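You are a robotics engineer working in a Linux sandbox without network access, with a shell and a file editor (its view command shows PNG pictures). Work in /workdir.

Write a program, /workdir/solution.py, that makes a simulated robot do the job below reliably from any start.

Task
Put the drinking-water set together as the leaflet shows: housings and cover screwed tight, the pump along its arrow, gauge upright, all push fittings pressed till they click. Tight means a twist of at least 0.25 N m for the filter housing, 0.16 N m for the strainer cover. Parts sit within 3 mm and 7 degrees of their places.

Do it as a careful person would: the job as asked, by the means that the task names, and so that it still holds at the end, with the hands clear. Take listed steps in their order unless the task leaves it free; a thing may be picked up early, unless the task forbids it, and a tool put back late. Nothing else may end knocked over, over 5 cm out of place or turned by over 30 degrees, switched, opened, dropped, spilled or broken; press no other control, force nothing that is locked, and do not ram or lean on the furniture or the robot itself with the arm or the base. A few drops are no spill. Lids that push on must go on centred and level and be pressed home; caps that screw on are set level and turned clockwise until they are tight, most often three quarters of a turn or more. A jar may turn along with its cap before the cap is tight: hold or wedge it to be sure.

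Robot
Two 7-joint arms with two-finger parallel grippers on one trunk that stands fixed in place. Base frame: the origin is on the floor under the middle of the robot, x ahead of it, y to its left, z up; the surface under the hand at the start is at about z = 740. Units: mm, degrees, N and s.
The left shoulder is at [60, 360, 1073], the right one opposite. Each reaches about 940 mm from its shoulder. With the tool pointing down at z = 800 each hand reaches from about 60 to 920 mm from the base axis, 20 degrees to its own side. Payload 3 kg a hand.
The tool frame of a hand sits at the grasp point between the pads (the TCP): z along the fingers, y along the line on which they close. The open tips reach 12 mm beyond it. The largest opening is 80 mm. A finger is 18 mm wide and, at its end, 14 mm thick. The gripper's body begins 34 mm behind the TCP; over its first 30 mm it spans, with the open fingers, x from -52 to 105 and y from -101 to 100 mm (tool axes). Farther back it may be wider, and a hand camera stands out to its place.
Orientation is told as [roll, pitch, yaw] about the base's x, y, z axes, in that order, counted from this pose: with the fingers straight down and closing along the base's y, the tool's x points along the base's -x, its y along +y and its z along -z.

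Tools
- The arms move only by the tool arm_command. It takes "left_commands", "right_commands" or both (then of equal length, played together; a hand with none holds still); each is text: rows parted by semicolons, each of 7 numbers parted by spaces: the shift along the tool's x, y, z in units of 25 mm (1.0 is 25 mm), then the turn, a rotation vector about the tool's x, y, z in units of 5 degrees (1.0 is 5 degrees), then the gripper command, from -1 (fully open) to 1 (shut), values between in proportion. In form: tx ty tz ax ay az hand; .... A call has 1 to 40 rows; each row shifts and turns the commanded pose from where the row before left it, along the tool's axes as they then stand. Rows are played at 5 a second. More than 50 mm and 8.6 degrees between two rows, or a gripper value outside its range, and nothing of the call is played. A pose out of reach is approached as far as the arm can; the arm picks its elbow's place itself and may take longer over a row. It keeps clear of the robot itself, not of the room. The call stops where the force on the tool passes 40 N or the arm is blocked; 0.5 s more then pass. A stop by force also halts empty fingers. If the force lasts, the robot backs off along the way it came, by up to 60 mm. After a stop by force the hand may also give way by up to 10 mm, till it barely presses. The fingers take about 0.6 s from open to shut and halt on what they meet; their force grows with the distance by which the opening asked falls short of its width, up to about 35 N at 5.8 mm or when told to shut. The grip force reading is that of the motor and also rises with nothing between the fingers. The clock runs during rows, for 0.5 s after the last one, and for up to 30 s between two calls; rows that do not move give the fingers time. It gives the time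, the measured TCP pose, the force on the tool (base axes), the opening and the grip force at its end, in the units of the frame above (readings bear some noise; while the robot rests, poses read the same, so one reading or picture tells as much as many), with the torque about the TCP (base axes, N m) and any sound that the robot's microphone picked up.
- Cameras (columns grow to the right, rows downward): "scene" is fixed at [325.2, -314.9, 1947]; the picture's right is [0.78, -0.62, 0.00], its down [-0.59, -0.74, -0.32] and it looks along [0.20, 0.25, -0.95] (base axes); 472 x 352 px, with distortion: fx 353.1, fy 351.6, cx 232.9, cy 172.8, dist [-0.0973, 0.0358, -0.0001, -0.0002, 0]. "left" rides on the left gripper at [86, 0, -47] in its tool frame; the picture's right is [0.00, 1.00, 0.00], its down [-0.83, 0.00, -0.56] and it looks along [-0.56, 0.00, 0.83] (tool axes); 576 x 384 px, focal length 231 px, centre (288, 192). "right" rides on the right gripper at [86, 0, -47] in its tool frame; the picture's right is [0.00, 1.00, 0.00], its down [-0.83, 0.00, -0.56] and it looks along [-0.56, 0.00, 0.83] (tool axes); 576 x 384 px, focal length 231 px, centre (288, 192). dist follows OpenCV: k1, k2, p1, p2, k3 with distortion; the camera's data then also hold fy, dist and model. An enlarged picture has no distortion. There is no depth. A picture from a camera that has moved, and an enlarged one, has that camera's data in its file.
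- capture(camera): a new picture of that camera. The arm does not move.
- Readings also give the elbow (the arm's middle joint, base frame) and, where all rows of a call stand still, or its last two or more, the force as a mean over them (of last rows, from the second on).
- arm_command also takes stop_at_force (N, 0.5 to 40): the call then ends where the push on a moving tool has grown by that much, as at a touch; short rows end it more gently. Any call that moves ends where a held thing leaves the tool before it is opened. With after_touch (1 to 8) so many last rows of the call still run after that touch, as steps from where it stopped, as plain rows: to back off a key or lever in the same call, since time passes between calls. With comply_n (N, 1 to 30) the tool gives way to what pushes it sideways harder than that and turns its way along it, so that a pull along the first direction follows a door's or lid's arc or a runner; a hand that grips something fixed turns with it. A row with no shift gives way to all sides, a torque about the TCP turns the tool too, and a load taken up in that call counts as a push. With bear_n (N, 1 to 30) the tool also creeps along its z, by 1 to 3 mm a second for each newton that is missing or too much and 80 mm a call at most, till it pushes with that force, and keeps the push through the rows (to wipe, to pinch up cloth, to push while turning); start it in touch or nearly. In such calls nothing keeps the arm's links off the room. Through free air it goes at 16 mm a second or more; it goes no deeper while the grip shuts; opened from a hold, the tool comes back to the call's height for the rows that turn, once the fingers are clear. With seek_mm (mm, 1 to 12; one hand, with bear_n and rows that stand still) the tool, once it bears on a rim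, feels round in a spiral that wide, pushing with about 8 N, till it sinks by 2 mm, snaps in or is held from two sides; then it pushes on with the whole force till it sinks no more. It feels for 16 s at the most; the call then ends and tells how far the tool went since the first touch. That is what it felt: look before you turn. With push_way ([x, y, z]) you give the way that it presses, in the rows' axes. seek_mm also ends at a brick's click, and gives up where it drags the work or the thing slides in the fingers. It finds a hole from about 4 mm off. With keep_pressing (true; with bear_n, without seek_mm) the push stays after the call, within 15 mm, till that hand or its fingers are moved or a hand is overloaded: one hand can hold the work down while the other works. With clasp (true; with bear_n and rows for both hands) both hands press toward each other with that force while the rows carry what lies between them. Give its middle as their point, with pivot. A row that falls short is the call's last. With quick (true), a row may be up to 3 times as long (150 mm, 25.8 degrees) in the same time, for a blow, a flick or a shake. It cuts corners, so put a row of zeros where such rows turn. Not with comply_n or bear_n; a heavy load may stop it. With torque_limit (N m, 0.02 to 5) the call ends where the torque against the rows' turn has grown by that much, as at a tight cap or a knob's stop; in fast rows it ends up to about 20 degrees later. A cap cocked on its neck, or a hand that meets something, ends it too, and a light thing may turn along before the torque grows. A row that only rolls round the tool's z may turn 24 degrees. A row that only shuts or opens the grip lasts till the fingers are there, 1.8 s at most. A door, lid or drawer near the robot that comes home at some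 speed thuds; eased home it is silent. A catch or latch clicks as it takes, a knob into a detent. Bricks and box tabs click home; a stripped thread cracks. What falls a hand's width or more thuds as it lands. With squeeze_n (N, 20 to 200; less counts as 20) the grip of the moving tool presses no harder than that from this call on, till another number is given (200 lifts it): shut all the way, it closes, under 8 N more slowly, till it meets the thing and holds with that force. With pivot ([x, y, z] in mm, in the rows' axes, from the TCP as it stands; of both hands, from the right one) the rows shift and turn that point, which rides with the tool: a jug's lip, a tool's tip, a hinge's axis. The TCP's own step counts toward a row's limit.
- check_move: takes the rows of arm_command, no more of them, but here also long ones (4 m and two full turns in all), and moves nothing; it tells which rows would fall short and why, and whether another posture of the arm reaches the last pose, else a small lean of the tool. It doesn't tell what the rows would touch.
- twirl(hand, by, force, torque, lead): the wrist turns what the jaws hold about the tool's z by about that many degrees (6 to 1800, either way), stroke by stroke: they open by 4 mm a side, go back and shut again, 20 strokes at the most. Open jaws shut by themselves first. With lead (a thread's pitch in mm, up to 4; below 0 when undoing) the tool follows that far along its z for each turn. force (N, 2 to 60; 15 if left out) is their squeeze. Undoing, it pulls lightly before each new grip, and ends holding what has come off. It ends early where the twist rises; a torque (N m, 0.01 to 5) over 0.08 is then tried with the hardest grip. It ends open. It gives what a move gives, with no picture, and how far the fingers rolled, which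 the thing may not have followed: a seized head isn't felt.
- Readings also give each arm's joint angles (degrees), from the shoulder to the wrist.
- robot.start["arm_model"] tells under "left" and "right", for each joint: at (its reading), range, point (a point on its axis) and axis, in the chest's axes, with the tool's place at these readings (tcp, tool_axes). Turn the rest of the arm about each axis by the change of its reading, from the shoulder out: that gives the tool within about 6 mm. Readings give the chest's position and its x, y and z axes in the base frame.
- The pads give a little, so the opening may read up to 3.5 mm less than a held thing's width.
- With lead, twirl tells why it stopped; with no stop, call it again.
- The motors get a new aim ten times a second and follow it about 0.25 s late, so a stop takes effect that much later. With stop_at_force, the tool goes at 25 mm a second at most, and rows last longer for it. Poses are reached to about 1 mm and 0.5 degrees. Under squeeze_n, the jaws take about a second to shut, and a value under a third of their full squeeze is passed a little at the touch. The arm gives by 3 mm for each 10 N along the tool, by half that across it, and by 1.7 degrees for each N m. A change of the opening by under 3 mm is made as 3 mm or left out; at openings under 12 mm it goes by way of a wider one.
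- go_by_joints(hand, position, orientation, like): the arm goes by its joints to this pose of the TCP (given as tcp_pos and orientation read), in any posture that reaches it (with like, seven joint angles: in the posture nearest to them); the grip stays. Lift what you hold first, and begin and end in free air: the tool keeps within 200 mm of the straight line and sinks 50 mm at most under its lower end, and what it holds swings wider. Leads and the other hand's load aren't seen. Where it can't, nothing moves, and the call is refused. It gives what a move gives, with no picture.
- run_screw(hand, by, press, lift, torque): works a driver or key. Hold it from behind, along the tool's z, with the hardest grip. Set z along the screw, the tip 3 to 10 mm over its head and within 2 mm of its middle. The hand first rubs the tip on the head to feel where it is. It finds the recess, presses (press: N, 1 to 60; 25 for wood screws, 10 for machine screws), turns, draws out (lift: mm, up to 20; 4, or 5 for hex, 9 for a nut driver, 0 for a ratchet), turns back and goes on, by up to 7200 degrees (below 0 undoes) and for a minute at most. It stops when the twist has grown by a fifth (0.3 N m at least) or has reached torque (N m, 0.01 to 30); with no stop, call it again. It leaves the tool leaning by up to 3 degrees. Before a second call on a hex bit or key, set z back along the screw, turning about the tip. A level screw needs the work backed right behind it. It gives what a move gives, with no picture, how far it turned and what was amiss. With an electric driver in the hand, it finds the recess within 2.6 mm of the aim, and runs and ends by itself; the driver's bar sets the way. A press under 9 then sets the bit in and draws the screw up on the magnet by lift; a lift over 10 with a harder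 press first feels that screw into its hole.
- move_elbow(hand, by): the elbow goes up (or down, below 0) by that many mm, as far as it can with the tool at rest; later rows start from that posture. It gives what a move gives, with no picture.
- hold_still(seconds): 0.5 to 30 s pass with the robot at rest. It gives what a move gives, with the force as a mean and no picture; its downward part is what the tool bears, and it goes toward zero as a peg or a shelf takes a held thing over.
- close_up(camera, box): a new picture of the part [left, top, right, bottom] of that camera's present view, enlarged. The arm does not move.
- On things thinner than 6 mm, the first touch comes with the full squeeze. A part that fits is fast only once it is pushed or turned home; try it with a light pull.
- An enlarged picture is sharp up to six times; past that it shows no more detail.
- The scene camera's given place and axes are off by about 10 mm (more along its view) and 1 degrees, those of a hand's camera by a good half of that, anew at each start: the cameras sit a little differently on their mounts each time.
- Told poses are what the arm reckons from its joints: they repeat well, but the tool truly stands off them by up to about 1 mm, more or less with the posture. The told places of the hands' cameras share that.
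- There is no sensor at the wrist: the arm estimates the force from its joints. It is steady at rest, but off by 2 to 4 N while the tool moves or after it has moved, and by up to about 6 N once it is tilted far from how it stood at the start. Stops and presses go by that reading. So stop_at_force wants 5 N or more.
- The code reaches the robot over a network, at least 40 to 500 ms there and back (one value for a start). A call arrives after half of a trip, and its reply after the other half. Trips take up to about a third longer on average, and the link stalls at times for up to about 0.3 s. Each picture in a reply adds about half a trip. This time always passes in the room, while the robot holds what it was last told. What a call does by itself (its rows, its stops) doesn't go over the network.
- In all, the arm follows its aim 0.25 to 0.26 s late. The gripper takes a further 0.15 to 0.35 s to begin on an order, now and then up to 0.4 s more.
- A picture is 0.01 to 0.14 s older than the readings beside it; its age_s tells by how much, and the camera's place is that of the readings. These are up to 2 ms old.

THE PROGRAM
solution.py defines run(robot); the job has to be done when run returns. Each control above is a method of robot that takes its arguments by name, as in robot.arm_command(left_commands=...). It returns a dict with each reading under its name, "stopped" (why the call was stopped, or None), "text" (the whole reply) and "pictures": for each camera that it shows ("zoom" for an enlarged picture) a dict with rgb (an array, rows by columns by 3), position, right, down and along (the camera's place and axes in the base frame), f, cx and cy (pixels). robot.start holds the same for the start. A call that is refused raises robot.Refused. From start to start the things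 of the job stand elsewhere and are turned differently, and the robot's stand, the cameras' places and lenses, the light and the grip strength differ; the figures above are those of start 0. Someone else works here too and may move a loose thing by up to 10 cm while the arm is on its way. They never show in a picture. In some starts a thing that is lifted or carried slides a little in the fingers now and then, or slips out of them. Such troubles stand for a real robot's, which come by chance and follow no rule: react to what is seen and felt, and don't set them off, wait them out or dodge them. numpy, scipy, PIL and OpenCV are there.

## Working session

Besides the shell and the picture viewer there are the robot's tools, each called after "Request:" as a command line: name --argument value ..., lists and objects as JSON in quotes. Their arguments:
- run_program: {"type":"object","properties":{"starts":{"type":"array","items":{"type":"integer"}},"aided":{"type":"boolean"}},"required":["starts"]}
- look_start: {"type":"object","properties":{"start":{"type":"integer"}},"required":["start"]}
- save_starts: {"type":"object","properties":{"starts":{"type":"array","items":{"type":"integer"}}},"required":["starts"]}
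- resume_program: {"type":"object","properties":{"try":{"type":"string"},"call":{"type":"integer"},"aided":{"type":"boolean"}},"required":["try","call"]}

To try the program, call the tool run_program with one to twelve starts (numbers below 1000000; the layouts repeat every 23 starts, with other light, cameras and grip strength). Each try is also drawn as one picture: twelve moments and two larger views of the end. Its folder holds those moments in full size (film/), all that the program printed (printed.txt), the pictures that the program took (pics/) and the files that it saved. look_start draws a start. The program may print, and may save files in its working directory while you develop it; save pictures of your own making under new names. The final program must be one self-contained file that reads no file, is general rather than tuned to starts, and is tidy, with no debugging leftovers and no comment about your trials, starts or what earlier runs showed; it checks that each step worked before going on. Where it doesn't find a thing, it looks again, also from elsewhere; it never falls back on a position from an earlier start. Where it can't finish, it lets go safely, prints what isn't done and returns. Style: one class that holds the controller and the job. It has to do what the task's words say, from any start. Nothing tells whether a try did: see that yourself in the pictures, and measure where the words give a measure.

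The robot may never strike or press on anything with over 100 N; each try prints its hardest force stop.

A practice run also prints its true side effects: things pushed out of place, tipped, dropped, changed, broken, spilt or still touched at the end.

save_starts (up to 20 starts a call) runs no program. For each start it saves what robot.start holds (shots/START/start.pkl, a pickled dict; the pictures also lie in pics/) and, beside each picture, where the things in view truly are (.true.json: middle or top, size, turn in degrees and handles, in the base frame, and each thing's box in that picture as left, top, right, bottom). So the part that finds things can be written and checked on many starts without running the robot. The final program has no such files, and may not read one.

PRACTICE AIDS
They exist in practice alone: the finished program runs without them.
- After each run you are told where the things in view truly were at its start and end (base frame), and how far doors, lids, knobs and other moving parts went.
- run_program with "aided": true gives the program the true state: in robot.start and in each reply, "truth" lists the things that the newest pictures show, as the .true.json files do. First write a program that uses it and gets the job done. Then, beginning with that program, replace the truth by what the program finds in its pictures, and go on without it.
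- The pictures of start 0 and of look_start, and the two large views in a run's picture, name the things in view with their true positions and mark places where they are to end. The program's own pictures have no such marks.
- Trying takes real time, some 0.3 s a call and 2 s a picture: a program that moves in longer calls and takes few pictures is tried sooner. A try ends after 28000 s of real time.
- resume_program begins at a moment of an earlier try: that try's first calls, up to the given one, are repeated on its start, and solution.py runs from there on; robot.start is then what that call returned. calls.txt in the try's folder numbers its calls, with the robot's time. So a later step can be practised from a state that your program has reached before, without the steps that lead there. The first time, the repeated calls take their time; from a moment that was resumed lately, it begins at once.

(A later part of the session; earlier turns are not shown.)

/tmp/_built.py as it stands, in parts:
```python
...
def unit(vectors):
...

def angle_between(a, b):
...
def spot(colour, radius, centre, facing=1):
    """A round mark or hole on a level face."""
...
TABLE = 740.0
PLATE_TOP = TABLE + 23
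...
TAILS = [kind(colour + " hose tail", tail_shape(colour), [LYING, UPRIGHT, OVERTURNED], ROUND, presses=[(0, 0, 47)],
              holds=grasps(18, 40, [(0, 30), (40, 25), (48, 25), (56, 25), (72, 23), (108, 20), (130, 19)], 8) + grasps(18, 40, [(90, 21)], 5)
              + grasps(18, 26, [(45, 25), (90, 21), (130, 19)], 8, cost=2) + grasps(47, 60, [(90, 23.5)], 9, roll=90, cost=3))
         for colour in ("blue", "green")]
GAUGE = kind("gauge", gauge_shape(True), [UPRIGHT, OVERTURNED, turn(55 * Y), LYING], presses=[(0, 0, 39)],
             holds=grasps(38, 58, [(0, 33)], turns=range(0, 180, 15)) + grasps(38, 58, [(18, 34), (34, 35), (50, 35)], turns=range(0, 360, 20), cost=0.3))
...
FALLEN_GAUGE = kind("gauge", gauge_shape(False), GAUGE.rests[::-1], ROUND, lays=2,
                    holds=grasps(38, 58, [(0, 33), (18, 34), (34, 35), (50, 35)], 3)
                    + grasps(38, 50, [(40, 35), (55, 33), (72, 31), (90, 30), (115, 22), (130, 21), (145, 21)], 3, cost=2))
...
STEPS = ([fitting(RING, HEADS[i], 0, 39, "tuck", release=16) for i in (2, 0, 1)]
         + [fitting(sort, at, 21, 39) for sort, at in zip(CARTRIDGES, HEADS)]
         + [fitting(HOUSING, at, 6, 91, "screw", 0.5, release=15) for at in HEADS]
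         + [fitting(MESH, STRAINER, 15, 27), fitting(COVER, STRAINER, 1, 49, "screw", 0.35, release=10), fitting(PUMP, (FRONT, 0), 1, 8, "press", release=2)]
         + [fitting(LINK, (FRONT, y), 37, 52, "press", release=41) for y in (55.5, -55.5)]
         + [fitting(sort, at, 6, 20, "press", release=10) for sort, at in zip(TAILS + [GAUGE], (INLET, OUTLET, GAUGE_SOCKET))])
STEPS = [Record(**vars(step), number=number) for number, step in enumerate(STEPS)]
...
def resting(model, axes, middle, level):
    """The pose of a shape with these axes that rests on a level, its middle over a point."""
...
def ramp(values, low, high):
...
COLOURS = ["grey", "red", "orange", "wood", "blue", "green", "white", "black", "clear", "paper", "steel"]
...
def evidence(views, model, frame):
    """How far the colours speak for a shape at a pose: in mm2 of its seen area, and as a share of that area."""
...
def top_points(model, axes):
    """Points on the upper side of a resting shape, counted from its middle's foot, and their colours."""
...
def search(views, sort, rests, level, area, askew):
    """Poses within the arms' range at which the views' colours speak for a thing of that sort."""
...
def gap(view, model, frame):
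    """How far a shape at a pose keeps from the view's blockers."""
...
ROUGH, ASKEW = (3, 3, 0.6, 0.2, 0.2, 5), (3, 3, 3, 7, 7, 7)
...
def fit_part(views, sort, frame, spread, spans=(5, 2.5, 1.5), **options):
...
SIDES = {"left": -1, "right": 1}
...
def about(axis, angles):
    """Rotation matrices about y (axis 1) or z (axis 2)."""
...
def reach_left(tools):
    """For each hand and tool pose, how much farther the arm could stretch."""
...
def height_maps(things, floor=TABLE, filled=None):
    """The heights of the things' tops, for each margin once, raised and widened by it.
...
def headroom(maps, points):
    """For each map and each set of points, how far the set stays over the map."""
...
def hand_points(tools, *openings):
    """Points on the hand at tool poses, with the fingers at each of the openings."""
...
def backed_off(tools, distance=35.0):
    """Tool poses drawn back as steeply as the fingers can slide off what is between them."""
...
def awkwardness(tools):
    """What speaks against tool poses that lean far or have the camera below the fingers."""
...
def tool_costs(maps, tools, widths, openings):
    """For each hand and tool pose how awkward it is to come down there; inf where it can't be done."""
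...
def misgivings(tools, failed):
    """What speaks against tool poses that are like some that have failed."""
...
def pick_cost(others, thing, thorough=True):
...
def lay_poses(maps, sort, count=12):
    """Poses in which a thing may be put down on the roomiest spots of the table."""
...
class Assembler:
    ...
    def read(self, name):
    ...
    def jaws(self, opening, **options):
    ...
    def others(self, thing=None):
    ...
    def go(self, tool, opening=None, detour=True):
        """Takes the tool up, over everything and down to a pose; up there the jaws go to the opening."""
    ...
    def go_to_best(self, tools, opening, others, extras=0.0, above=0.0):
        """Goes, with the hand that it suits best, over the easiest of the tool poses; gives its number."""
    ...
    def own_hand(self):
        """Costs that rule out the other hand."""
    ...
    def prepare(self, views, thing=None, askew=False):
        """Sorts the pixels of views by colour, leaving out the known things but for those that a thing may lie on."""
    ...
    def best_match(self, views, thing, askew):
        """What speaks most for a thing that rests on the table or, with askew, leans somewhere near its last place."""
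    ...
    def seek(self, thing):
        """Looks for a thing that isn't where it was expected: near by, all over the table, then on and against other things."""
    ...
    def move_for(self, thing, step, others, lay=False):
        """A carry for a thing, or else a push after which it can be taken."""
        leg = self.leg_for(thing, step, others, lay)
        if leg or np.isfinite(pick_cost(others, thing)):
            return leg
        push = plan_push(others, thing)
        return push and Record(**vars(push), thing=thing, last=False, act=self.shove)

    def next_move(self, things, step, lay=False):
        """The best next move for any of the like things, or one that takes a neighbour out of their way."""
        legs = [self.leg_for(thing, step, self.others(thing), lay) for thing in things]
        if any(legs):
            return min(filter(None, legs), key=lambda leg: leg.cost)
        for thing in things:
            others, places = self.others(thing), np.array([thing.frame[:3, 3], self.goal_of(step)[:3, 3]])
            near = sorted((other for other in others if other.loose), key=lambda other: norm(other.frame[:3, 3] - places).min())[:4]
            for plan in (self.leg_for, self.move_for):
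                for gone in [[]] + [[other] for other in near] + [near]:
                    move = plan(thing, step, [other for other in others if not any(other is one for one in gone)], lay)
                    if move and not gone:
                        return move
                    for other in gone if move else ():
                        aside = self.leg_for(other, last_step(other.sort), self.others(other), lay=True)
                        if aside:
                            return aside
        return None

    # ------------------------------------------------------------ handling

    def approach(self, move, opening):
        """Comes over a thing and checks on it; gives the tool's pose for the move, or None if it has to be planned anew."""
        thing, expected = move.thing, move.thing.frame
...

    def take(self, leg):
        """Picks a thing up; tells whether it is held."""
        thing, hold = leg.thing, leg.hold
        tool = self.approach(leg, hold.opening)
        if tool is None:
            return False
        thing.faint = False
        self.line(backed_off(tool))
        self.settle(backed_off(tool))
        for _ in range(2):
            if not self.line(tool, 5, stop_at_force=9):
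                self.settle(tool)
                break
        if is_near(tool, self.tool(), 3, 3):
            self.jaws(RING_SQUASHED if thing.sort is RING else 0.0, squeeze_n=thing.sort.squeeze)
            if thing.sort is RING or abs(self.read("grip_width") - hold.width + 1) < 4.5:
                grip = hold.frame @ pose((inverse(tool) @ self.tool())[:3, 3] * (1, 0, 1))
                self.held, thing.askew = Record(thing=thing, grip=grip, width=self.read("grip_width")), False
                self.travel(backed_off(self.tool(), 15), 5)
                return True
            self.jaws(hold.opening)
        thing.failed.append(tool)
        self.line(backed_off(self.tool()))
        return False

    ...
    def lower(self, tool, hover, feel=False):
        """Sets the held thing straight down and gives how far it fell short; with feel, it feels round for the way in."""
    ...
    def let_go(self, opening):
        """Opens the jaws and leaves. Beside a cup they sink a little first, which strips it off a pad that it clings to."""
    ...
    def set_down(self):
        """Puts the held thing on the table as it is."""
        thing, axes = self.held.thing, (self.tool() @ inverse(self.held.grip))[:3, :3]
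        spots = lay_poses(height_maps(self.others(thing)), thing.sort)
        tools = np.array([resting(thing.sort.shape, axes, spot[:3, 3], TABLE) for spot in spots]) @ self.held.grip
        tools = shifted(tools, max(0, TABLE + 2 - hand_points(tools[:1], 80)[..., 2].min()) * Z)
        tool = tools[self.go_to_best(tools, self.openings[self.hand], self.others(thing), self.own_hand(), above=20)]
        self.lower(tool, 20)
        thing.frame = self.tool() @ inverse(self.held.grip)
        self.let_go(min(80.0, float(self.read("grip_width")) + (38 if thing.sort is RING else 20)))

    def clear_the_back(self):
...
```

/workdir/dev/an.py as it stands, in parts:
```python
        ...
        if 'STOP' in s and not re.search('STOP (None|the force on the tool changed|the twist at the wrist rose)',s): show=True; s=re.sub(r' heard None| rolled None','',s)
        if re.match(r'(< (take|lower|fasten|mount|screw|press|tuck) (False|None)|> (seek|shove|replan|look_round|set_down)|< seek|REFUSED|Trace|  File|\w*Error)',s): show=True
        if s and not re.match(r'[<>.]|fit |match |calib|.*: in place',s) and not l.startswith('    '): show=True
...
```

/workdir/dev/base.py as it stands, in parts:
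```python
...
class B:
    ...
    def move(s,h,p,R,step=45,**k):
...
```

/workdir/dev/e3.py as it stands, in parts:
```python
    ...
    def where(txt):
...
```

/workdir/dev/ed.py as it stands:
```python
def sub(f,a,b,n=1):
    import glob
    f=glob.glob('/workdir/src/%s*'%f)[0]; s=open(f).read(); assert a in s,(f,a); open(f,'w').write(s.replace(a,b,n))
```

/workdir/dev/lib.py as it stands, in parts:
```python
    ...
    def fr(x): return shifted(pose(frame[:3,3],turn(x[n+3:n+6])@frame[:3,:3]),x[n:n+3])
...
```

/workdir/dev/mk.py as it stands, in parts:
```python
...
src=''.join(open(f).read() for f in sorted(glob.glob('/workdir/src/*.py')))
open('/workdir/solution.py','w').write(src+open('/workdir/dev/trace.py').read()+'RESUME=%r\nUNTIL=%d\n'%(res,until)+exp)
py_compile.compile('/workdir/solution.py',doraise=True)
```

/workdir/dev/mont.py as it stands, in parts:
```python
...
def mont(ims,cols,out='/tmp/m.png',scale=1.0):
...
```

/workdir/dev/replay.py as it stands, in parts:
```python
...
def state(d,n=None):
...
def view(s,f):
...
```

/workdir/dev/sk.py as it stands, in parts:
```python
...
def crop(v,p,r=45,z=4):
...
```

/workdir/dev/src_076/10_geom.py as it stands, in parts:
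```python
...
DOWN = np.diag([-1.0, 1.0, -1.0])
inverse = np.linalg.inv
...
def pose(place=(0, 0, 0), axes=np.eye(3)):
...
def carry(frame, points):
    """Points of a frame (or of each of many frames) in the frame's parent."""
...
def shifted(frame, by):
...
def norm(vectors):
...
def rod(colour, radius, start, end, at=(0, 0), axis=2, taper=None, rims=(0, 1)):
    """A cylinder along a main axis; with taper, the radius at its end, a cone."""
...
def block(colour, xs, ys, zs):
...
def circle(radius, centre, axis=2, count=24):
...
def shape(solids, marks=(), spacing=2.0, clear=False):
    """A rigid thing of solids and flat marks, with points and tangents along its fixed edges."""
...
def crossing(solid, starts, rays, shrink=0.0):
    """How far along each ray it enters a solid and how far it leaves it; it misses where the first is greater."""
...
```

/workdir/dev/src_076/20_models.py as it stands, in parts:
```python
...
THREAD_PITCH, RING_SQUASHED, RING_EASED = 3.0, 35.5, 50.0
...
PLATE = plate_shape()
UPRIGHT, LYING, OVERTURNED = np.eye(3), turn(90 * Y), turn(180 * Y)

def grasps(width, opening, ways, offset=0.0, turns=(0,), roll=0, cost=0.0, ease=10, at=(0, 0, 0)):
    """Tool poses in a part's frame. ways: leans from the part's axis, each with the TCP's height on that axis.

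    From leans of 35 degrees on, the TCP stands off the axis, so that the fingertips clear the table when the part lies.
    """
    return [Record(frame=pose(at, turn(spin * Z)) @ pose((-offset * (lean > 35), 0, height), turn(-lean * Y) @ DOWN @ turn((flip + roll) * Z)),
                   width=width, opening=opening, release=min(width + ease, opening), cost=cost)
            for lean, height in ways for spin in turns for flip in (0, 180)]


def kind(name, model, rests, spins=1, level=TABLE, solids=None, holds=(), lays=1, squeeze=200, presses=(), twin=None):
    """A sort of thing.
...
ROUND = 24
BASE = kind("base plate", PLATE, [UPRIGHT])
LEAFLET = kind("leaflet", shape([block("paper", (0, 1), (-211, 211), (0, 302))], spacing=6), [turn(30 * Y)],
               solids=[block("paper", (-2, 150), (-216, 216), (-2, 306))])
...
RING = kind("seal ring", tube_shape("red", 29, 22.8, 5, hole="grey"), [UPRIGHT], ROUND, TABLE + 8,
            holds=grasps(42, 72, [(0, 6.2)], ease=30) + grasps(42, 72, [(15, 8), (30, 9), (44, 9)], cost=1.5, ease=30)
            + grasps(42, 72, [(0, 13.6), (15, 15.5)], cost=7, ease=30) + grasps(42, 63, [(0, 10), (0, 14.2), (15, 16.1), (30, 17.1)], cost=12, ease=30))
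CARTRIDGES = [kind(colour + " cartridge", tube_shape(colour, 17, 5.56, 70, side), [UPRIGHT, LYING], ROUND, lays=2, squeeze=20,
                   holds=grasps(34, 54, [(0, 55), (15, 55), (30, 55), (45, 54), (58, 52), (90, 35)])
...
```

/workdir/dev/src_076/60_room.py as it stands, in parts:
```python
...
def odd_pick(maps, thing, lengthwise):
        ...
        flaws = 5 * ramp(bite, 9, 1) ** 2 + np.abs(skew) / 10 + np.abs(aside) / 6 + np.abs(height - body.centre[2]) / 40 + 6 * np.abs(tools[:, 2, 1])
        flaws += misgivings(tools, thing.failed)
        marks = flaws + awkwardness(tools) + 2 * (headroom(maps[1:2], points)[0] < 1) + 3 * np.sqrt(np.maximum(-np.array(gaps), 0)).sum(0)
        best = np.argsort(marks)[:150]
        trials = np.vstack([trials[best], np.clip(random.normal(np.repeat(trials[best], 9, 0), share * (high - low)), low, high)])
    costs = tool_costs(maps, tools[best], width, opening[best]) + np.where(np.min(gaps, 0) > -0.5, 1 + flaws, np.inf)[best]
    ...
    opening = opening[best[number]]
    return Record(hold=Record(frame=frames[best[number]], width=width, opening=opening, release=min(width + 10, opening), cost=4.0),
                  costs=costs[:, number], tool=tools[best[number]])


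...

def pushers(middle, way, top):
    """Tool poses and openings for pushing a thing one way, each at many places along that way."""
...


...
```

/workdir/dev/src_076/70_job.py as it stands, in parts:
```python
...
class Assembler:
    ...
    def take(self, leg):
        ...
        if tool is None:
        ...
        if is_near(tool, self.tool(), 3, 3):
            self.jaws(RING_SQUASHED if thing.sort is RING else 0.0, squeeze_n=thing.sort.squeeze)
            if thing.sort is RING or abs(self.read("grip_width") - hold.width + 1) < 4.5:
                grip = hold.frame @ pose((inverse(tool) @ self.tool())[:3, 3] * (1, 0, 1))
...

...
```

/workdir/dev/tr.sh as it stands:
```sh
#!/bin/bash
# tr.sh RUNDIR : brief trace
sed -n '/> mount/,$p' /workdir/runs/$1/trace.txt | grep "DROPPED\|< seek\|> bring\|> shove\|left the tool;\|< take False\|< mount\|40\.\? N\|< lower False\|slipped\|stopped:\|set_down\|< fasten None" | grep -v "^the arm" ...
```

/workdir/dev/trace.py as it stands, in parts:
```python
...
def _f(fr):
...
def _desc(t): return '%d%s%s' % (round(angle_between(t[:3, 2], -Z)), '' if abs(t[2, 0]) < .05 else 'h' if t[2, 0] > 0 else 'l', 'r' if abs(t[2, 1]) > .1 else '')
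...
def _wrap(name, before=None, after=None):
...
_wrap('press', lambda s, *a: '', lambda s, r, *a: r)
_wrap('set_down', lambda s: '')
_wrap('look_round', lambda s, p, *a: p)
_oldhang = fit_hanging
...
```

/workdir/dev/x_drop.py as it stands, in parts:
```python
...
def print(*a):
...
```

View /tmp/m.png

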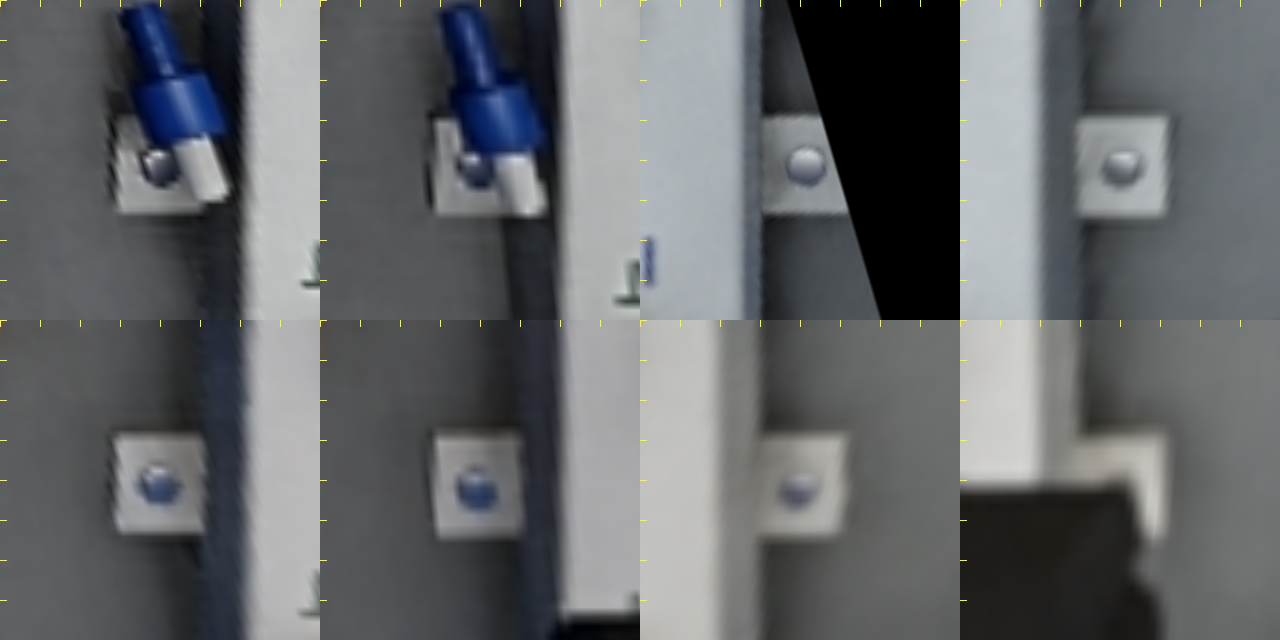

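```bash
cd /workdir && python3 - <<'EOF'
import sys; sys.path.insert(0,'dev')
from ed import sub
sub('20','''BASE = kind("base plate", PLATE, [UPRIGHT])
''','''TABS = [block("white", (-12.5, 12.5), (-201.5, 201.5), (-23, -20))] + [rod("grey", 5, -20, -17, (0, y)) for y in (-190.5, 190.5)]
BASE = kind("base plate", PLATE, [UPRIGHT], solids=PLATE.solids + TABS)
''')
sub('20','''CARTRIDGES = [kind(''','''RING_WALL = Record(solids=[rod("red", 3.1, 0, 5, at[:2]) for at in circle(25.9, (0, 0, 0), count=40)])
CARTRIDGES = [kind(''')
sub('60','''def pushers(middle, way, top):''','''PAD = np.stack(np.meshgrid([-12, -8, -4, 0, 4, 8, 12], [0], [-11, -7, -2.5, 2, 6.5, 11, 15]), -1).reshape(-1, 3)
PAD_ZONES = np.abs(np.indices((7, 7)) - 3).max(0).ravel()


def pinch(solids, tools):
    """For tool poses in a thing's frame: where on the line of closing the pads meet it, and what speaks against that pinch."""
    enter, leave = np.moveaxis([crossing(solid, carry(tools, PAD), tools[:, None, :3, 1]) for solid in solids], 1, 0)
    near, far = np.where(enter < leave, enter, 99).min(0), np.where(enter < leave, leave, -99).max(0)
    core, pad, beyond = (np.maximum(far - near, 0)[:, PAD_ZONES <= zone].max(1) for zone in (1, 2, 3))
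    first, last = near[:, PAD_ZONES <= 2].min(1), far[:, PAD_ZONES <= 2].max(1)
    width = np.maximum(last - first, 0)
    return (first + last) / 2, width, 1.5 * (beyond - pad) + 2 * ramp(pad - core, 0, 4) + (width - pad) / 3 + 4 * ramp(pad, 5, 0) + 9 * (pad == 0)


def plan_pluck(others, thing):
    """Any pinch by which a thing can be lifted out of a tight place; None if there is none."""
    body, random = RING_WALL if thing.sort is RING else thing.sort, np.random.default_rng(len(thing.failed))
    maps, own = height_maps(others), height_maps([Record(sort=body, frame=thing.frame)], floor=0)[:1]
    hull, middle = carry(thing.frame, thing.sort.shape.hull), carry(thing.frame, thing.sort.shape.middle)
    low, high = np.r_[hull.min(0), -55, -55, -200, 6], np.r_[hull.max(0) + 12 * Z, 55, 55, 200, 20]
    trials = random.uniform(low, high, (12000, len(low)))
    for share in (0.12, 0.1, 0.08, 0.06, 0.04, 0.03, 0.02, 0.01, 0):
        tools = pose(trials[:, :3], Rotation.from_rotvec(trials[:, 3:6] * (1, 1, 0), degrees=True).as_matrix() @ about(2, trials[:, 5]) @ DOWN)
        centre, width, flaws = pinch(body.solids, inverse(thing.frame) @ tools)
        tools, opening = shifted(tools, centre[:, None] * tools[:, :3, 1]), np.minimum(width + trials[:, 6], 80)
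        fingers = np.concatenate([hand_points(backed_off(tools, back), opening) for back in (0, 12)], 1)
        gaps = np.array([headroom(maps[:1], fingers)[0] - 2, headroom(maps[:1], hand_points(tools, width))[0] - 2,
                         headroom(own, fingers)[0], reach_left(tools).max(0) - 3, 50 * (0.6 - np.abs(tools[:, 2, 1]))])
        flaws += norm(tools[:, :3, 3] - middle) / 25 + 3 * np.abs(tools[:, 2, 1]) + 6 / trials[:, 6] + misgivings(tools, thing.failed)
        best = np.argsort(flaws + awkwardness(tools) + 3 * np.sqrt(np.maximum(-gaps, 0)).sum(0))[:300]
        trials = np.vstack([trials[best], np.clip(random.normal(np.repeat(trials[best], 9, 0), share * (high - low)), low, high)])
    costs = tool_costs(maps, tools[best], width[best], opening[best]) + np.where((gaps.min(0) > -0.5) & (flaws < 14), flaws, np.inf)[best]
    side, number = np.unravel_index(costs.argmin(), costs.shape)
    if not np.isfinite(costs.min()):
        return None
    tool, width, opening = (values[best[number]] for values in (tools, width, opening))
    return Record(cost=costs.min(), hand=list(SIDES)[side], tool=tool,
                  hold=Record(frame=inverse(thing.frame) @ tool, width=width, opening=opening, shut=0.0, leeway=max(width - 2, 3)))


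def pushers(middle, way, top):''')
sub('20','''roll=0, cost=0.0, ease=10, at=(0, 0, 0)):
    """Tool poses in a part's frame. ways: leans from the part's axis, each with the TCP's height on that axis.

    From leans of 35 degrees on, the TCP stands off the axis, so that the fingertips clear the table when the part lies.
''','''roll=0, cost=0.0, at=(0, 0, 0), soft=False):
    """Tool poses in a part's frame. ways: leans from the part's axis, each with the TCP's height on that axis.

    From leans of 35 degrees on, the TCP stands off the axis, so that the fingertips clear the table when the part lies.
    Each also tells how far the jaws are shut, how far their reading may then be off the width, and where they let go.
''')
sub('20','''width=width, opening=opening, release=min(width + ease, opening), cost=cost)''',
'''width=width, opening=opening, release=min(width + (30 if soft else 10), opening), cost=cost,
                   shut=RING_SQUASHED if soft else 0.0, leeway=20.0 if soft else 4.5)''')
s=open('src/20_models.py').read().replace('ease=30','soft=True'); open('src/20_models.py','w').write(s)
sub('60','''    return Record(hold=Record(frame=frames[best[number]], width=width, opening=opening, release=min(width + 10, opening), cost=4.0),
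                  costs=costs[:, number], tool=tools[best[number]])''','''    hold = altered(thing.sort.holds[0], frame=frames[best[number]], width=width, opening=opening, release=min(width + 10, opening), cost=4.0)
    return Record(hold=hold, costs=costs[:, number], tool=tools[best[number]])''')
sub('70','''            self.jaws(RING_SQUASHED if thing.sort is RING else 0.0, squeeze_n=thing.sort.squeeze)
            if thing.sort is RING or abs(self.read("grip_width") - hold.width + 1) < 4.5:''','''            self.jaws(hold.shut, squeeze_n=thing.sort.squeeze)
            if abs(self.read("grip_width") - hold.width + 1) < hold.leeway:''')
EOF
grep -n "vars(" src/*.py | cut -c1-170; sed -n 1,30p src/00_head.py; sed -n 1,30p src/10_geom.py
```

```text
src/20_models.py:173:STEPS = [Record(**vars(step), number=number) for number, step in enumerate(STEPS)]
src/30_fit.py:94:            edges = seen_edges(Record(**{**vars(view), "camera": camera}), model, frame)
src/40_find.py:231:    return Record(frame=frame, **vars(best))
src/70_job.py:161:        fit = fit_pose([Record(**{**vars(view), "blockers": blockers})], PLATE, plate, (1.2, 1.2, 0.6, 0.05, 0.05, 0.1),
src/70_job.py:311:        return leg and Record(**vars(leg), thing=thing, step=step, tool=start.tools[leg.mode], act=self.bring)
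src/70_job.py:319:        return push and Record(**vars(push), thing=thing, last=False, act=self.shove)
src/70_job.py:415:        holds = [Record(**{**vars(leg.hold), "frame": self.held.grip})] + sort.holds
"""Puts the drinking-water set together as its leaflet shows.

Parts are found and measured by fitting their shapes to the hand cameras' pictures. A small planner
picks grasps, and regrasps on the table, that the arms reach without touching anything else.
Units are mm, degrees and N; poses are 4 x 4 matrices in the base frame.
"""
from collections import Counter
from itertools import islice
from types import SimpleNamespace as Record

import cv2
import numpy as np
from scipy.optimize import least_squares
from scipy.spatial.transform import Rotation

# ---------------------------------------------------------------- poses

X, Y, Z = np.eye(3)
DOWN = np.diag([-1.0, 1.0, -1.0])
inverse = np.linalg.inv


def turn(vector):
    """Rotation matrix (or matrices) of a rotation vector in degrees."""
    return Rotation.from_rotvec(np.radians(vector)).as_matrix()


def turn_of(matrix):
    return np.degrees(Rotation.from_matrix(matrix).as_rotvec())


def pose(place=(0, 0, 0), axes=np.eye(3)):
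    place, axes = np.asarray(place, float), np.asarray(axes, float)
    result = np.zeros(np.broadcast_shapes(place.shape[:-1], axes.shape[:-2]) + (4, 4))
    result[..., :3, :3], result[..., :3, 3], result[..., 3, 3] = axes, place, 1
    return result


def carry(frame, points):
    """Points of a frame (or of each of many frames) in the frame's parent."""
    points = np.asarray(points, float)
    place = frame[..., :3, 3] if points.ndim == 1 else frame[..., None, :3, 3]
    return points @ np.swapaxes(frame[..., :3, :3], -1, -2) + place
```

```bash
cd /workdir && python3 - <<'EOF'
import sys; sys.path.insert(0,'dev')
from ed import sub
sub('10','''def turn(vector):''','''def altered(record, **changes):
    return Record(**{**vars(record), **changes})


def turn(vector):''')
sub('20','Record(**vars(step), number=number)','altered(step, number=number)')
sub('30','Record(**{**vars(view), "camera": camera})','altered(view, camera=camera)')
sub('40','Record(frame=frame, **vars(best))','altered(best, frame=frame)')
sub('70','Record(**{**vars(view), "blockers": blockers})','altered(view, blockers=blockers)')
sub('70','Record(**vars(leg), thing=thing','altered(leg, thing=thing')
sub('70','Record(**vars(push), thing=thing','altered(push, thing=thing')
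sub('70','Record(**{**vars(leg.hold), "frame": self.held.grip})','altered(leg.hold, frame=self.held.grip)')
sub('70','''        if leg or np.isfinite(pick_cost(others, thing)):
            return leg''','''        if leg or np.isfinite(pick_cost(others, thing)) or carry(thing.frame, thing.sort.shape.hull)[:, 2].min() > TABLE + 12:
            return leg''')
sub('70','''        """The best next move for any of the like things, or one that takes a neighbour out of their way."""''',
'''        """The best next move for any of the like things, or one that takes a neighbour out of their way, or them out of a tight place."""''')
sub('70','''                            return aside
        return None
''','''                            return aside
        for thing in things:
            pluck = plan_pluck(self.others(thing), thing)
            if pluck:
                return altered(pluck, thing=thing, mode=None, last=False, act=self.pluck)
        return None
''')
sub('70','''    def take(self, leg):''','''    def pluck(self, move):
        if self.take(move):
            self.set_down()
            self.seek(move.thing)

    def take(self, leg):''')
sub('70','''        spots = lay_poses(height_maps(self.others(thing)), thing.sort)
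        tools = np.array([resting(thing.sort.shape, axes, spot[:3, 3], TABLE) for spot in spots]) @ self.held.grip
        tools = shifted(tools, max(0, TABLE + 2 - hand_points(tools[:1], 80)[..., 2].min()) * Z)
        tool = tools[self.go_to_best(tools, self.openings[self.hand], self.others(thing), self.own_hand(), above=20)]
        self.lower(tool, 20)
        thing.frame = self.tool() @ inverse(self.held.grip)
        self.let_go(min(80.0, float(self.read("grip_width")) + (38 if thing.sort is RING else 20)))
''','''        opening = min(80.0, float(self.held.width) + (38 if thing.sort is RING else 16))
        tools = lay_poses(height_maps(self.others(thing)), altered(thing.sort, rests=[axes], spins=1)) @ self.held.grip
        tools = shifted(tools, max(0, TABLE + 2 - hand_points(tools[:1], opening)[..., 2].min()) * Z)
        self.lower(tools[self.go_to_best(tools, opening, self.others(thing), self.own_hand(), above=45)], 45)
        thing.frame = self.tool() @ inverse(self.held.grip)
        self.let_go(opening)
''')
EOF
cat > /tmp/a.py <<'EOF'
import sys; sys.path.insert(0,'/workdir/dev')
from replay import *
import lib
fs=sorted(glob.glob('/workdir/runs/076_start111/state*.pkl')); print([f[-8:-4] for f in fs])
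s=state('076_start111',int(fs[-1][-8:-4])); s.hand='right'; s.floor=TABLE
g=[t for t in s.things if t.sort is GAUGE][0]; g.sort=FALLEN_GAUGE
ax=unit(np.array([-66,54,52.])); g.frame=pose((702.9,-392.3,768.3),turn(unit(np.cross(Z,ax))*angle_between(Z,ax)))
for k in range(3):
    t=time.time(); m=plan_pluck(s.others(g),g); print('%.1fs'%(time.time()-t), m and (m.cost,m.hand,m.tool[:3,3],m.tool[:3,1],m.tool[:3,2],m.hold.width,m.hold.opening,m.hold.frame[:3,3],m.hold.frame[:3,1],pinch(g.sort.solids,m.hold.frame[None])))
    g.failed.append(m.tool if m else np.eye(4))
s=state('076_start111',int(fs[-3][-8:-4])); s.hand='right'; s.floor=TABLE
g=[t for t in s.things if t.sort is TAILS[0]][0]; print(fr(g.frame),g.loose)
t=time.time(); m=s.next_move([g],STEPS[14]); print(time.time()-t,m and (m.act.__name__,m.cost,m.tool[:3,3],m.tool[:3,1],m.tool[:3,2]))
m=plan_pluck(s.others(g),g); print(m and (m.cost,m.hand,m.tool[:3,3],m.tool[:3,1],m.tool[:3,2],m.hold.width,m.hold.opening,m.hold.frame[:3,3],m.hold.frame[:3,1]))
EOF
python3 /tmp/a.py 2>&1 | sed 's/np.float64//g; s/array//g'
```

```text
['0033', '0060', '0122', '0170', '0194', '0215', '0240', '0304', '0372', '0462', '0513', '0677', '0713', '0765', '0804', '0901', '0962']
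9.5s ((4.41988969814318), 'right', ([ 671.36, -392.75,  793.68]), ([ 0.61, -0.75, -0.25]), ([ 0.24,  0.47, -0.85]), (19.26931878805891), (35.38240698218067), ([ -5.82, -21.49,  33.81]), ([ 0.1 , -0.33, -0.94]), (([0.]), ([19.27]), ([0.56])))
9.4s ((4.2621685530877205), 'right', ([ 673.  , -391.57,  796.12]), ([-0.61,  0.78,  0.17]), ([ 0.2 ,  0.35, -0.92]), (20.42865058933873), (40.263052794448996), ([ -2.76, -21.48,  34.64]), ([-0.14,  0.4 ,  0.91]), (([-0.]), ([20.43]), ([0.75])))
9.6s ((4.689850114394975), 'right', ([ 672.76, -393.89,  795.83]), ([ 0.54, -0.74, -0.4 ]), ([-0.13,  0.4 , -0.91]), (18.662140044671162), (38.57554936365628), ([ -3.67, -23.26,  33.39]), ([-0.06, -0.25, -0.97]), (([-0.]), ([18.66]), ([0.53])))
[ 676.5 -439.9  749. ] ax[-99. -14.  -0.] yaw8 True
37.252859115600586 ('shove', (9.28136240970247), ([ 644.33, -444.54,  761.91]), ([-1., -0.,  0.]), ([ 0.,  0., -1.]))
((3.366127759351602), 'right', ([ 645.55, -451.14,  758.78]), ([-0.99,  0.14, -0.04]), ([ 0.02, -0.12, -0.99]), (33.264620632356554), (53.242030110174966), ([-9.78,  6.71, 32.23]), ([ 0.04, -0.28,  0.96]))
```

```bash
cd /workdir; cat dev/mkx.sh; cat dev/exp_drop.py 2>/dev/null || ls dev; ls runs/076_start100/state*; sed -n 1,12p dev/trace.py | cut -c1-160
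```

```text
#!/bin/bash
# mkx.sh "DROPS dict" salt [mk args]
cd /workdir; (cat dev/x_drop.py; echo "DROPS=$1"; echo "SALT=$2") > /tmp/x.py; shift; shift; python3 dev/mk.py "$@" --exp /tmp/x.py
an.py
ba.py
base.py
brute.py
cal.pkl
col.py
cups.py
dbg4.py
drops.py
e1.py
e2.py
e3.py
e4.py
ed.py
exp_base.py
fm.py
found
gen.py
gt.pkl
lib.py
lm.py
margin.py
margin2.py
mc.py
mk.py
mk.sh
mkset.py
mkx.sh
mont.py
pm.py
reach.py
replay.py
resurvey.py
set.pkl
sim.py
sk.py
src_071
src_076
states
tr.sh
trace.py
x_drop.py
runs/076_start100/state0033.pkl
runs/076_start100/state0058.pkl
runs/076_start100/state0108.pkl
runs/076_start100/state0136.pkl
runs/076_start100/state0174.pkl
runs/076_start100/state0198.pkl
runs/076_start100/state0221.pkl
runs/076_start100/state0239.pkl
runs/076_start100/state0310.pkl
runs/076_start100/state0375.pkl
runs/076_start100/state0458.pkl
runs/076_start100/state0483.pkl
runs/076_start100/state0612.pkl
runs/076_start100/state0647.pkl
runs/076_start100/state0688.pkl
runs/076_start100/state0736.pkl
runs/076_start100/state0798.pkl
runs/076_start100/state0838.pkl


# ---------------- dev tracing
import time as _time, pickle as _pickle, traceback as _tb
np.set_printoptions(precision=1, suppress=True, linewidth=220)
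_D = [0]
_N = [0]
_PIC = [0]
def _f(fr):
    if fr is None: return 'None'
    return '%s ax%s yaw%.0f' % (fr[:3, 3], np.round(fr[:3, 2] * 100), heading(fr[:3, 0]))
def _desc(t): return '%d%s%s' % (round(angle_between(t[:3, 2], -Z)), '' if abs(t[2, 0]) < .05 else 'h' if t[2, 0] > 0 else 'l', 'r' if abs(t[2, 1]) > .1 else ''
```

```bash
cd /workdir && cat dev/x_drop.py; python3 - <<'EOF'
s=open('/workdir/dev/trace.py').read()
s=s.replace("_wrap('set_down', lambda s: '')","_wrap('set_down', lambda s: '')\n_wrap('pluck', lambda s, m: '%s %s %s cost %.1f w %.0f open %.0f at %s y %s' % (m.thing.sort.name, m.hand, _desc(m.tool), m.cost, m.hold.width, m.hold.opening, m.hold.frame[:3, 3], m.hold.frame[:3, 1]), lambda s, r, m: _f(m.thing.frame))")
open('/workdir/dev/trace.py','w').write(s)
EOF
sed -i 's/> shove\\|/> shove\\|> pluck\\|/' dev/tr.sh; sed -i 's/(seek|shove|replan/(seek|shove|pluck|replan/' dev/an.py
```

```text
# ---- dev: injected drops
_rng = [None]
_oldtake = Assembler.take
def _take(s, leg):
    r = _oldtake(s, leg)
    if _rng[0] is None: _rng[0] = np.random.default_rng(int(abs(s.robot.start['left_tcp_pos'][0] * 10) + SALT + abs(s.mounts['left'][0, 3]) * 100))
    g, th = _rng[0], leg.thing
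    p, most, where = next((v for k, v in DROPS.items() if k in th.sort.name), (0, 0, ''))
    if r and getattr(th, 'drops', 0) < most and g.uniform() < p and leg.last:
        th.drops = getattr(th, 'drops', 0) + 1
        a, b = th.frame[:3, 3], leg.target[:3, 3]
        for _ in range(200):
            u = g.uniform(0, 1); q = a + u * (b - a) + g.normal(0, 8, 3)
            l = np.abs(carry(inverse(s.plates['right']), q)[:2])
            if (where == 'plate') == (l[0] < 95 and l[1] < 190): break
        tool = (leg.target @ s.held.grip) if u > .5 else s.tool()
        tool = pose(tool[:3, 3] + (q - (tool @ inverse(s.held.grip))[:3, 3]), tool[:3, :3])
        pts = np.concatenate([hand_points(tool[None], 80), carry((tool @ inverse(s.held.grip))[None], th.sort.shape.hull)], 1)
        tool = shifted(tool, (g.uniform(14, 34) - headroom(height_maps(s.others(th), TABLE + 62)[-1:], pts).item()) * Z)
        s.go(tool)
        w = s.openings[s.hand]; s.jaws(80.0); s.play(np.zeros((3, 6))); s.jaws(w)
        print('DROPPED', th.sort.name, (tool @ inverse(s.held.grip))[:3, 3], 'c=%d' % _N[0])
        raise RuntimeError('injected')
    return r
Assembler.take = _take
_oldmount = Assembler.mount
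def _mount(s, step):
    try: return _oldmount(s, step)
    except RuntimeError as e:
        print('stopped: GAVE UP', e)
        if s.held: raise
        ths = [t for t in s.things if t.sort.name == step.sort.name and t.loose]
        ths[0].loose = False
        return False
Assembler.mount = _mount
_oldprint = print
def print(*a):
    if str(a[0]).startswith(('DROPPED', 'injected', 'looking', 'the arm was stopped: stopped in row')):
        with open('trace.txt', 'a') as f: f.write(' '.join(str(x) for x in a) + '\n')
    else: _oldprint(*a)
```

```bash
cd /workdir && sed -i 's/        if s.held: raise$/        if s.held or step.sort is PUMP: raise/' dev/x_drop.py && dev/mkx.sh "{'gauge':(1,5,'plate'),'tail':(1,4,'plate')}" 1 076_start100 736
```

```text
(no output)
```

Request:
resume_program --try "076_start100" --call 736

```text
start 100: the program ran to its end; ended at 3209 s after 904 calls; force stops 0; side effects: none; picture: runs/077_start100/film.png
truly, at the start (base frame, mm): seal ring middle [681.0, 264.0, 750.0], turned -81.0 degrees; white cartridge middle [758.0, 123.0, 775.0], turned -131.0 degrees; seal ring middle [770.0, 278.0, 750.0], turned -81.0 degrees; black cartridge middle [606.0, -14.0, 775.0], turned 31.0 degrees; seal ring middle [859.0, 293.0, 750.0], turned -81.0 degrees; orange cartridge middle [445.0, 220.0, 775.0], turned 97.0 degrees; strainer mesh middle [591.0, -180.0, 757.0], turned -69.0 degrees; filter housing middle [867.0, -398.0, 768.0], turned -73.0 degrees; filter housing middle [662.0, -693.0, 768.0], turned 139.0 degrees; filter housing middle [595.0, 105.0, 768.0], turned 103.0 degrees; strainer cover middle [879.0, -90.0, 760.0], turned 112.0 degrees; water pump middle [436.0, -285.0, 765.0],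 turned 63.0 degrees; link pipe middle [500.0, -80.0, 748.0], turned 155.0 degrees; blue hose tail middle [488.0, -516.0, 749.0], turned 125.0 degrees; link pipe middle [909.0, -588.0, 748.0], turned -86.0 degrees; green hose tail middle [550.0, -253.0, 749.0], turned 98.0 degrees
truly, at the end (base frame, mm): seal ring middle [761.0, -238.0, 766.0], turned -63.0 degrees; white cartridge middle [762.0, -62.0, 819.0], turned 161.0 degrees; seal ring middle [763.0, -150.0, 766.0], turned -103.0 degrees; black cartridge middle [762.0, -150.0, 819.0], turned 42.0 degrees; seal ring middle [763.0, -62.0, 766.0], turned -131.0 degrees; orange cartridge middle [762.0, -238.0, 819.0], turned 47.0 degrees; strainer mesh middle [675.0, -12.0, 795.0], turned 3.0 degrees; filter housing middle [762.0, -150.0, 821.0], turned -121.0 degrees; filter housing middle [762.0, -238.0, 821.0], turned -102.0 degrees; filter housing middle [762.0, -62.0, 821.0], turned -136.0 degrees; strainer cover middle [675.0, -13.0, 792.0], turned 24.0 degrees; water pump middle [675.0, -150.0, 789.0], turned -90.0 degrees; link pipe middle [675.0, -95.0, 820.0], turned 90.0 degrees; blue hose tail middle [762.0, 2.0, 794.0], turned 176.0 degrees; link pipe middle [675.0, -206.0, 820.0], turned 90.0 degrees; green hose tail middle [762.0, -302.0, 794.0], turned 40.0 degrees
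the arm was stopped: stopped (left hand): the held thing left the tool; the commanded pose is now the measured one
stopped: GAVE UP there is no way to fetch the gauge
not done: gauge
cpu 561 calls 1640
```

```bash
cd /workdir; dev/tr.sh 077_start100 130 | grep -v "take False\|< mount"; grep -n "match\|look_round" runs/077_start100/trace.txt | tail -12 | cut -c1-130; cat > /tmp/a.py <<'EOF'
import sys; sys.path.insert(0,'/workdir/dev')
from replay import *
P=[f for f in sorted(glob.glob('/workdir/runs/077_start100/pics/*t.png'),key=lambda f:int(os.path.basename(f).split('_')[0]))]
mont(P[-2:],2)
EOF
python3 /tmp/a.py
```

```text
 > bring c=736 blue hose tail right 18h>18h mode 33 cost 7.3 last False from [469.7 -529.2 749.8] ax[82. 57. -0.]  to [419.6 68.2 
 > bring c=761 blue hose tail left 50h>40l mode 2 cost 2.7 last True from [419.6 68.2 749. ] ax[87. 50. 0.]  to [761.8 2.6 772.8] 
DROPPED blue hose tail [702.1 9.6 861.3] c=779
 < seek False [703.1 8.1 771.6] ax[16. -99. 2.] 
 > pluck c=830 blue hose tail left 13r cost 5.2 w 30 open 49 at [-14.2 8.4 13.8] y [-0.2 -0.2 0.9]
 > set_down c=843 
 . go_by_joints {} c=845 tcp [680.9 20.4 880.3] F [-1.2 -0.4 0.5] w 0.0  STOP the held thing left the tool; the commanded pose
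 < seek False [729.6 -45.3 771.8] ax[-24. 97. 0.] 
 > pluck c=895 blue hose tail left 48h cost 6.3 w 10 open 16 at [-8.9 -3.4 47.7] y [-0.1 0.9 0.3]
 > set_down c=910 
 < seek False [374.1 156. 749. ] ax[100. -8. 0.] 
 > bring c=925 blue hose tail left 50h>40l mode 2 cost 1.8 last True from [374.1 156. 749. ] ax[100. -8. 0.]  to [761.8 2.6 772.8]
DROPPED blue hose tail [757. -0.7 842.6] c=945
 < seek False [845.3 249.6 749.5] ax[-95. -30. -0.] 
 > bring c=956 blue hose tail left 0>15h mode 23 cost 10.8 last False from [845.3 249.6 749.5] ax[-95. -30. -0.]  to [550. 213.5 7
 > bring c=980 blue hose tail left 50h>40l mode 2 cost 1.9 last True from [550. 213.5 749. ] ax[-0. -100. 0.]  to [761.8 2.6 772.8
DROPPED blue hose tail [735.5 28. 829.8] c=1002
 < seek False [706.7 28.7 772. ] ax[-100. -6. -0.] 
 > bring c=1052 blue hose tail right 7h>0 mode 47 cost 11.4 last False from [706.7 28.7 772. ] ax[-100. -6. -0.]  to [480. 173.5 7
 > bring c=1073 blue hose tail left 50h>40l mode 2 cost 2.7 last True from [480. 173.5 749. ] ax[-0. -100. 0.]  to [761.8 2.6 772.
DROPPED blue hose tail [708. 16.9 835.1] c=1094
 < seek False [707.3 18.1 763. ] ax[0. -1. 100.] 
 > bring c=1145 blue hose tail left 39h>40h mode 3 cost 2.6 last True from [707.3 18.1 763. ] ax[0. -1. 100.]  to [761.8 2.6 772.8
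 > bring c=1181 green hose tail right 34h>56l mode 31 cost 5.3 last True from [527.4 -256.4 749. ] ax[99. 13. -0.]  to [761.8 -301
DROPPED green hose tail [719.8 -290.7 903.5] c=1203
 < seek False [718.9 -290.8 763. ] ax[-0. 0. 100.] 
 > bring c=1248 green hose tail right 40h>40h mode 28 cost 2.6 last True from [718.9 -290.8 763. ] ax[-0. 0. 100.]  to [761.8 -301
DROPPED green hose tail [749.2 -302.6 827.7] c=1268
 < seek False [678.5 -374.3 749. ] ax[68. -73. 0.] 
 > bring c=1279 green hose tail right 27h>12h mode 49 cost 14.0 last False from [678.5 -374.3 749. ] ax[68. -73. 0.]  to [480. -17
 > bring c=1300 green hose tail right 50h>40l mode 27 cost 1.9 last True from [480. -173.5 749. ] ax[0. 100. 0.]  to [761.8 -301.4
 > bring c=1305 green hose tail right 50h>40l mode 27 cost 1.9 last True from [487.3 -173.8 749.1] ax[-24. 97. 0.]  to [761.8 -301
DROPPED green hose tail [664.5 -273.4 858.2] c=1320
 < seek False [659.3 -247. 772.3] ax[-36. 93. -1.] 
 > bring c=1363 green hose tail right 11h>7h mode 49 cost 12.0 last False from [659.3 -247. 772.3] ax[-36. 93. -1.]  to [456.5 -15
 > bring c=1388 green hose tail right 50h>40l mode 27 cost 1.8 last True from [456.5 -150. 749. ] ax[100. 0. 0.]  to [761.8 -301.4
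DROPPED green hose tail [651.1 -255. 875. ] c=1409
 < seek False [651.3 -255.5 763.2] ax[-1. 1. 100.] 
 > bring c=1451 green hose tail right 40h>40h mode 28 cost 1.6 last True from [651.3 -255.5 763.2] ax[-1. 1. 100.]  to [761.8 -301
 > bring c=1487 gauge right 0>0 mode 141 cost 0.5 last True from [741.2 -436.2 741.8] ax[0. 0. 100.]  to [674.8 -289.4 773.1] ax[0
DROPPED gauge [687.6 -337.4 832.4] c=1507
 < seek False [733.7 -415.2 742.8] ax[-53. 63. 57.] 
 > shove c=1514 gauge right 0 open 0 by [15.2 13. 0. ]
 < seek False [742.9 -408.9 742.8] ax[-9. 82. 57.] 
 > bring c=1528 gauge right 21h>34l mode 27 cost 2.2 last True from [742.9 -408.9 742.8] ax[-9. 82. 57.]  to [674.8 -289.4 773.1] 
DROPPED gauge [694.6 -297. 818.3] c=1547
 < seek True [694.6 -296. 818.2] ax[-0. 0. 100.] 
 < seek True [694.6 -296. 818.2] ax[-0. 0. 100.] 
stopped: GAVE UP there is no way to fetch the gauge
330:    > look_round t=3037 c=1594 [ 694.6 -296.   740. ]
331:    match gauge None
332:    match gauge None
333:    match gauge None
334:    > look_round t=3122 c=1627 [ 694.6 -296.   740. ]
335:    match gauge None
336:    match gauge 0.29 0.27 False [ 646.8 -104.5  794.9] ax[99. -8.  9.] yaw82
337:    match gauge 0.26 0.32 False [ 645.2 -106.4  801.9] ax[100.  -6.   1.] yaw86
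338:    > look_round t=3136 c=1634 [ 645.2 -106.4  801.9]
339:    match gauge 0.12 0.25 False [ 668.3 -158.9  770.1] ax[ 1. 99. 16.] yaw94
340:    match gauge 0.16 0.29 False [ 679.3 -174.1  774.8] ax[  3. 100.  -1.] yaw-178
341:    match gauge None
```

View /tmp/m.png

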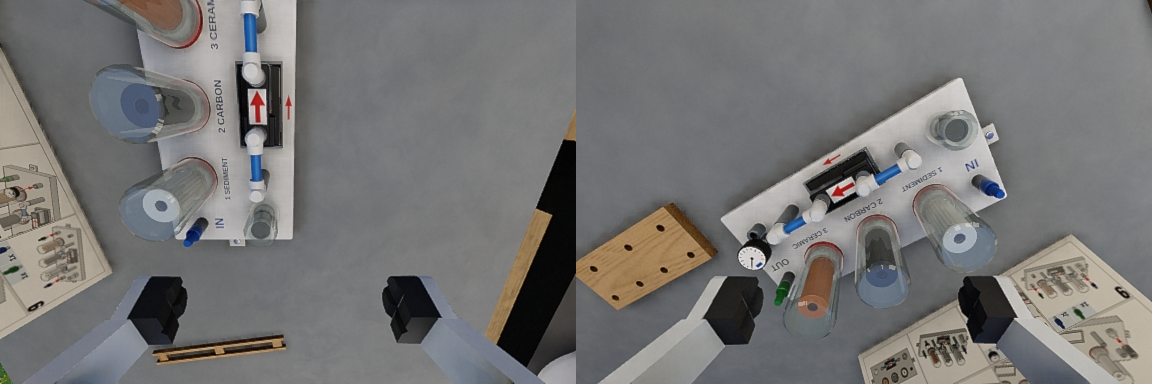

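```bash
cd /workdir && python3 - <<'EOF'
import sys; sys.path.insert(0,'dev')
from ed import sub
sub('40','''                total, seen = total + free * cv2.remap(view.colours[colour], spots, None, cv2.INTER_LINEAR), seen + free
''','''                marks = np.where(view.colours[colour] == 0, np.maximum(view.colours[COLOURS.index("steel")], 0), view.colours[colour])
                total, seen = total + free * cv2.remap(marks, spots, None, cv2.INTER_LINEAR), seen + free
''')
sub('40','''    """Poses within the arms' range at which the views' colours speak for a thing of that sort."""''',
'''    """Poses within the arms' range at which the views' colours speak for a thing of that sort; on white ground, any detail speaks for white."""''')
sub('60','2 * ramp(pad - core, 0, 4)','4 * ramp(pad - core, 0, 8)')
sub('60','[-12, -8, -4, 0, 4, 8, 12], [0], [-11, -7, -2.5, 2, 6.5, 11, 15]','[-11.5, -7.5, -5, 0, 5, 7.5, 11.5], [0], [-10.5, -6.5, -4, 2, 8, 10.5, 14.5]')
EOF
cat > /tmp/a.py <<'EOF'
import sys; sys.path.insert(0,'/workdir/dev')
from replay import *
d='077_start100'
P=[f for f in sorted(glob.glob('/workdir/runs/%s/pics/*t.png'%d),key=lambda f:int(os.path.basename(f).split('_')[0]))]
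fs=sorted(glob.glob('/workdir/runs/%s/state*.pkl'%d)); s=state(d,int(fs[-1][-8:-4]))
g=[t for t in s.things if t.sort is GAUGE][0]; g.frame=pose((694.6,-296,818)); g.lost=True
for sort in (GAUGE,FALLEN_GAUGE):
    g.sort=sort; t=time.time(); V=s.prepare([view(s,f) for f in P[-5:-2]],g,True); h=s.best_match(V,g,True)
    print('%.0fs'%(time.time()-t),h and (h.share,h.score,h.sure,fr(h.frame)))
EOF
python3 /tmp/a.py
```

```text
66s (np.float64(0.2959105923671124), np.float64(0.3766046770098912), np.True_, '[ 658.9 -143.3  777.1] ax[97.  1. 24.] yaw5')
32s (np.float64(0.25492147994808795), np.float64(0.31621092524102423), np.False_, '[ 645.2 -106.3  801.8] ax[100.  -6.   1.] yaw85')
```

```bash
cd /workdir && cat > /tmp/a.py <<'EOF'
import sys; sys.path.insert(0,'/workdir/dev')
from replay import *
from sk import crop
d='077_start100'
P=[f for f in sorted(glob.glob('/workdir/runs/%s/pics/*t.png'%d),key=lambda f:int(os.path.basename(f).split('_')[0]))]
fs=sorted(glob.glob('/workdir/runs/%s/state*.pkl'%d)); s=state(d,int(fs[-1][-8:-4]))
g=[t for t in s.things if t.sort is GAUGE][0]; g.frame=pose((694.6,-296,818)); g.lost=True
V=s.prepare([view(s,f) for f in P[-5:-2]],g,True)
f=fit_part(V,GAUGE,pose((694.6,-296,763)),ASKEW,(10,6,3),guesses=1500); print(f.score,fr(f.frame),evidence(V,GAUGE.shape,f.frame),gap(V[0],GAUGE.shape,f.frame))
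pts,lab=top_points(GAUGE.shape,UPRIGHT); print(lab)
print([(h.share,fr(h.frame)) for h in search(V,GAUGE,[UPRIGHT],PLATE_TOP,g.frame[:2, 3] + np.array([[-220], [220]]),True)])
ims=[]
for v in V:
    ims.append(crop(v,(694,-296,790),30,4))
    for c in ('white','black','steel'):
        ims.append(crop(altered(v,rgb=np.repeat(((v.colours[COLOURS.index(c)]+1)*100*v.free+40*v.free)[...,None],3,2)),(694,-296,790),30,4))
mont(ims,4,scale=0.8)
EOF
python3 /tmp/a.py
```

```text
0.6474366350749892 [ 695.7 -296.3  764.4] ax[ -3.  -0. 100.] yaw-9 namespace(gain=np.float64(-1440.0005423173702), share=np.float64(-0.5396989947143017)) 1.2107707578012423
[6 6 6 6 6 6 4 4 6 6 6 6 6 6 6 6 6 6 6 6 6 6 6 4 6 6 6 6 6 6 4 6 6 6 6 6 6 6 6 6]
[]
```

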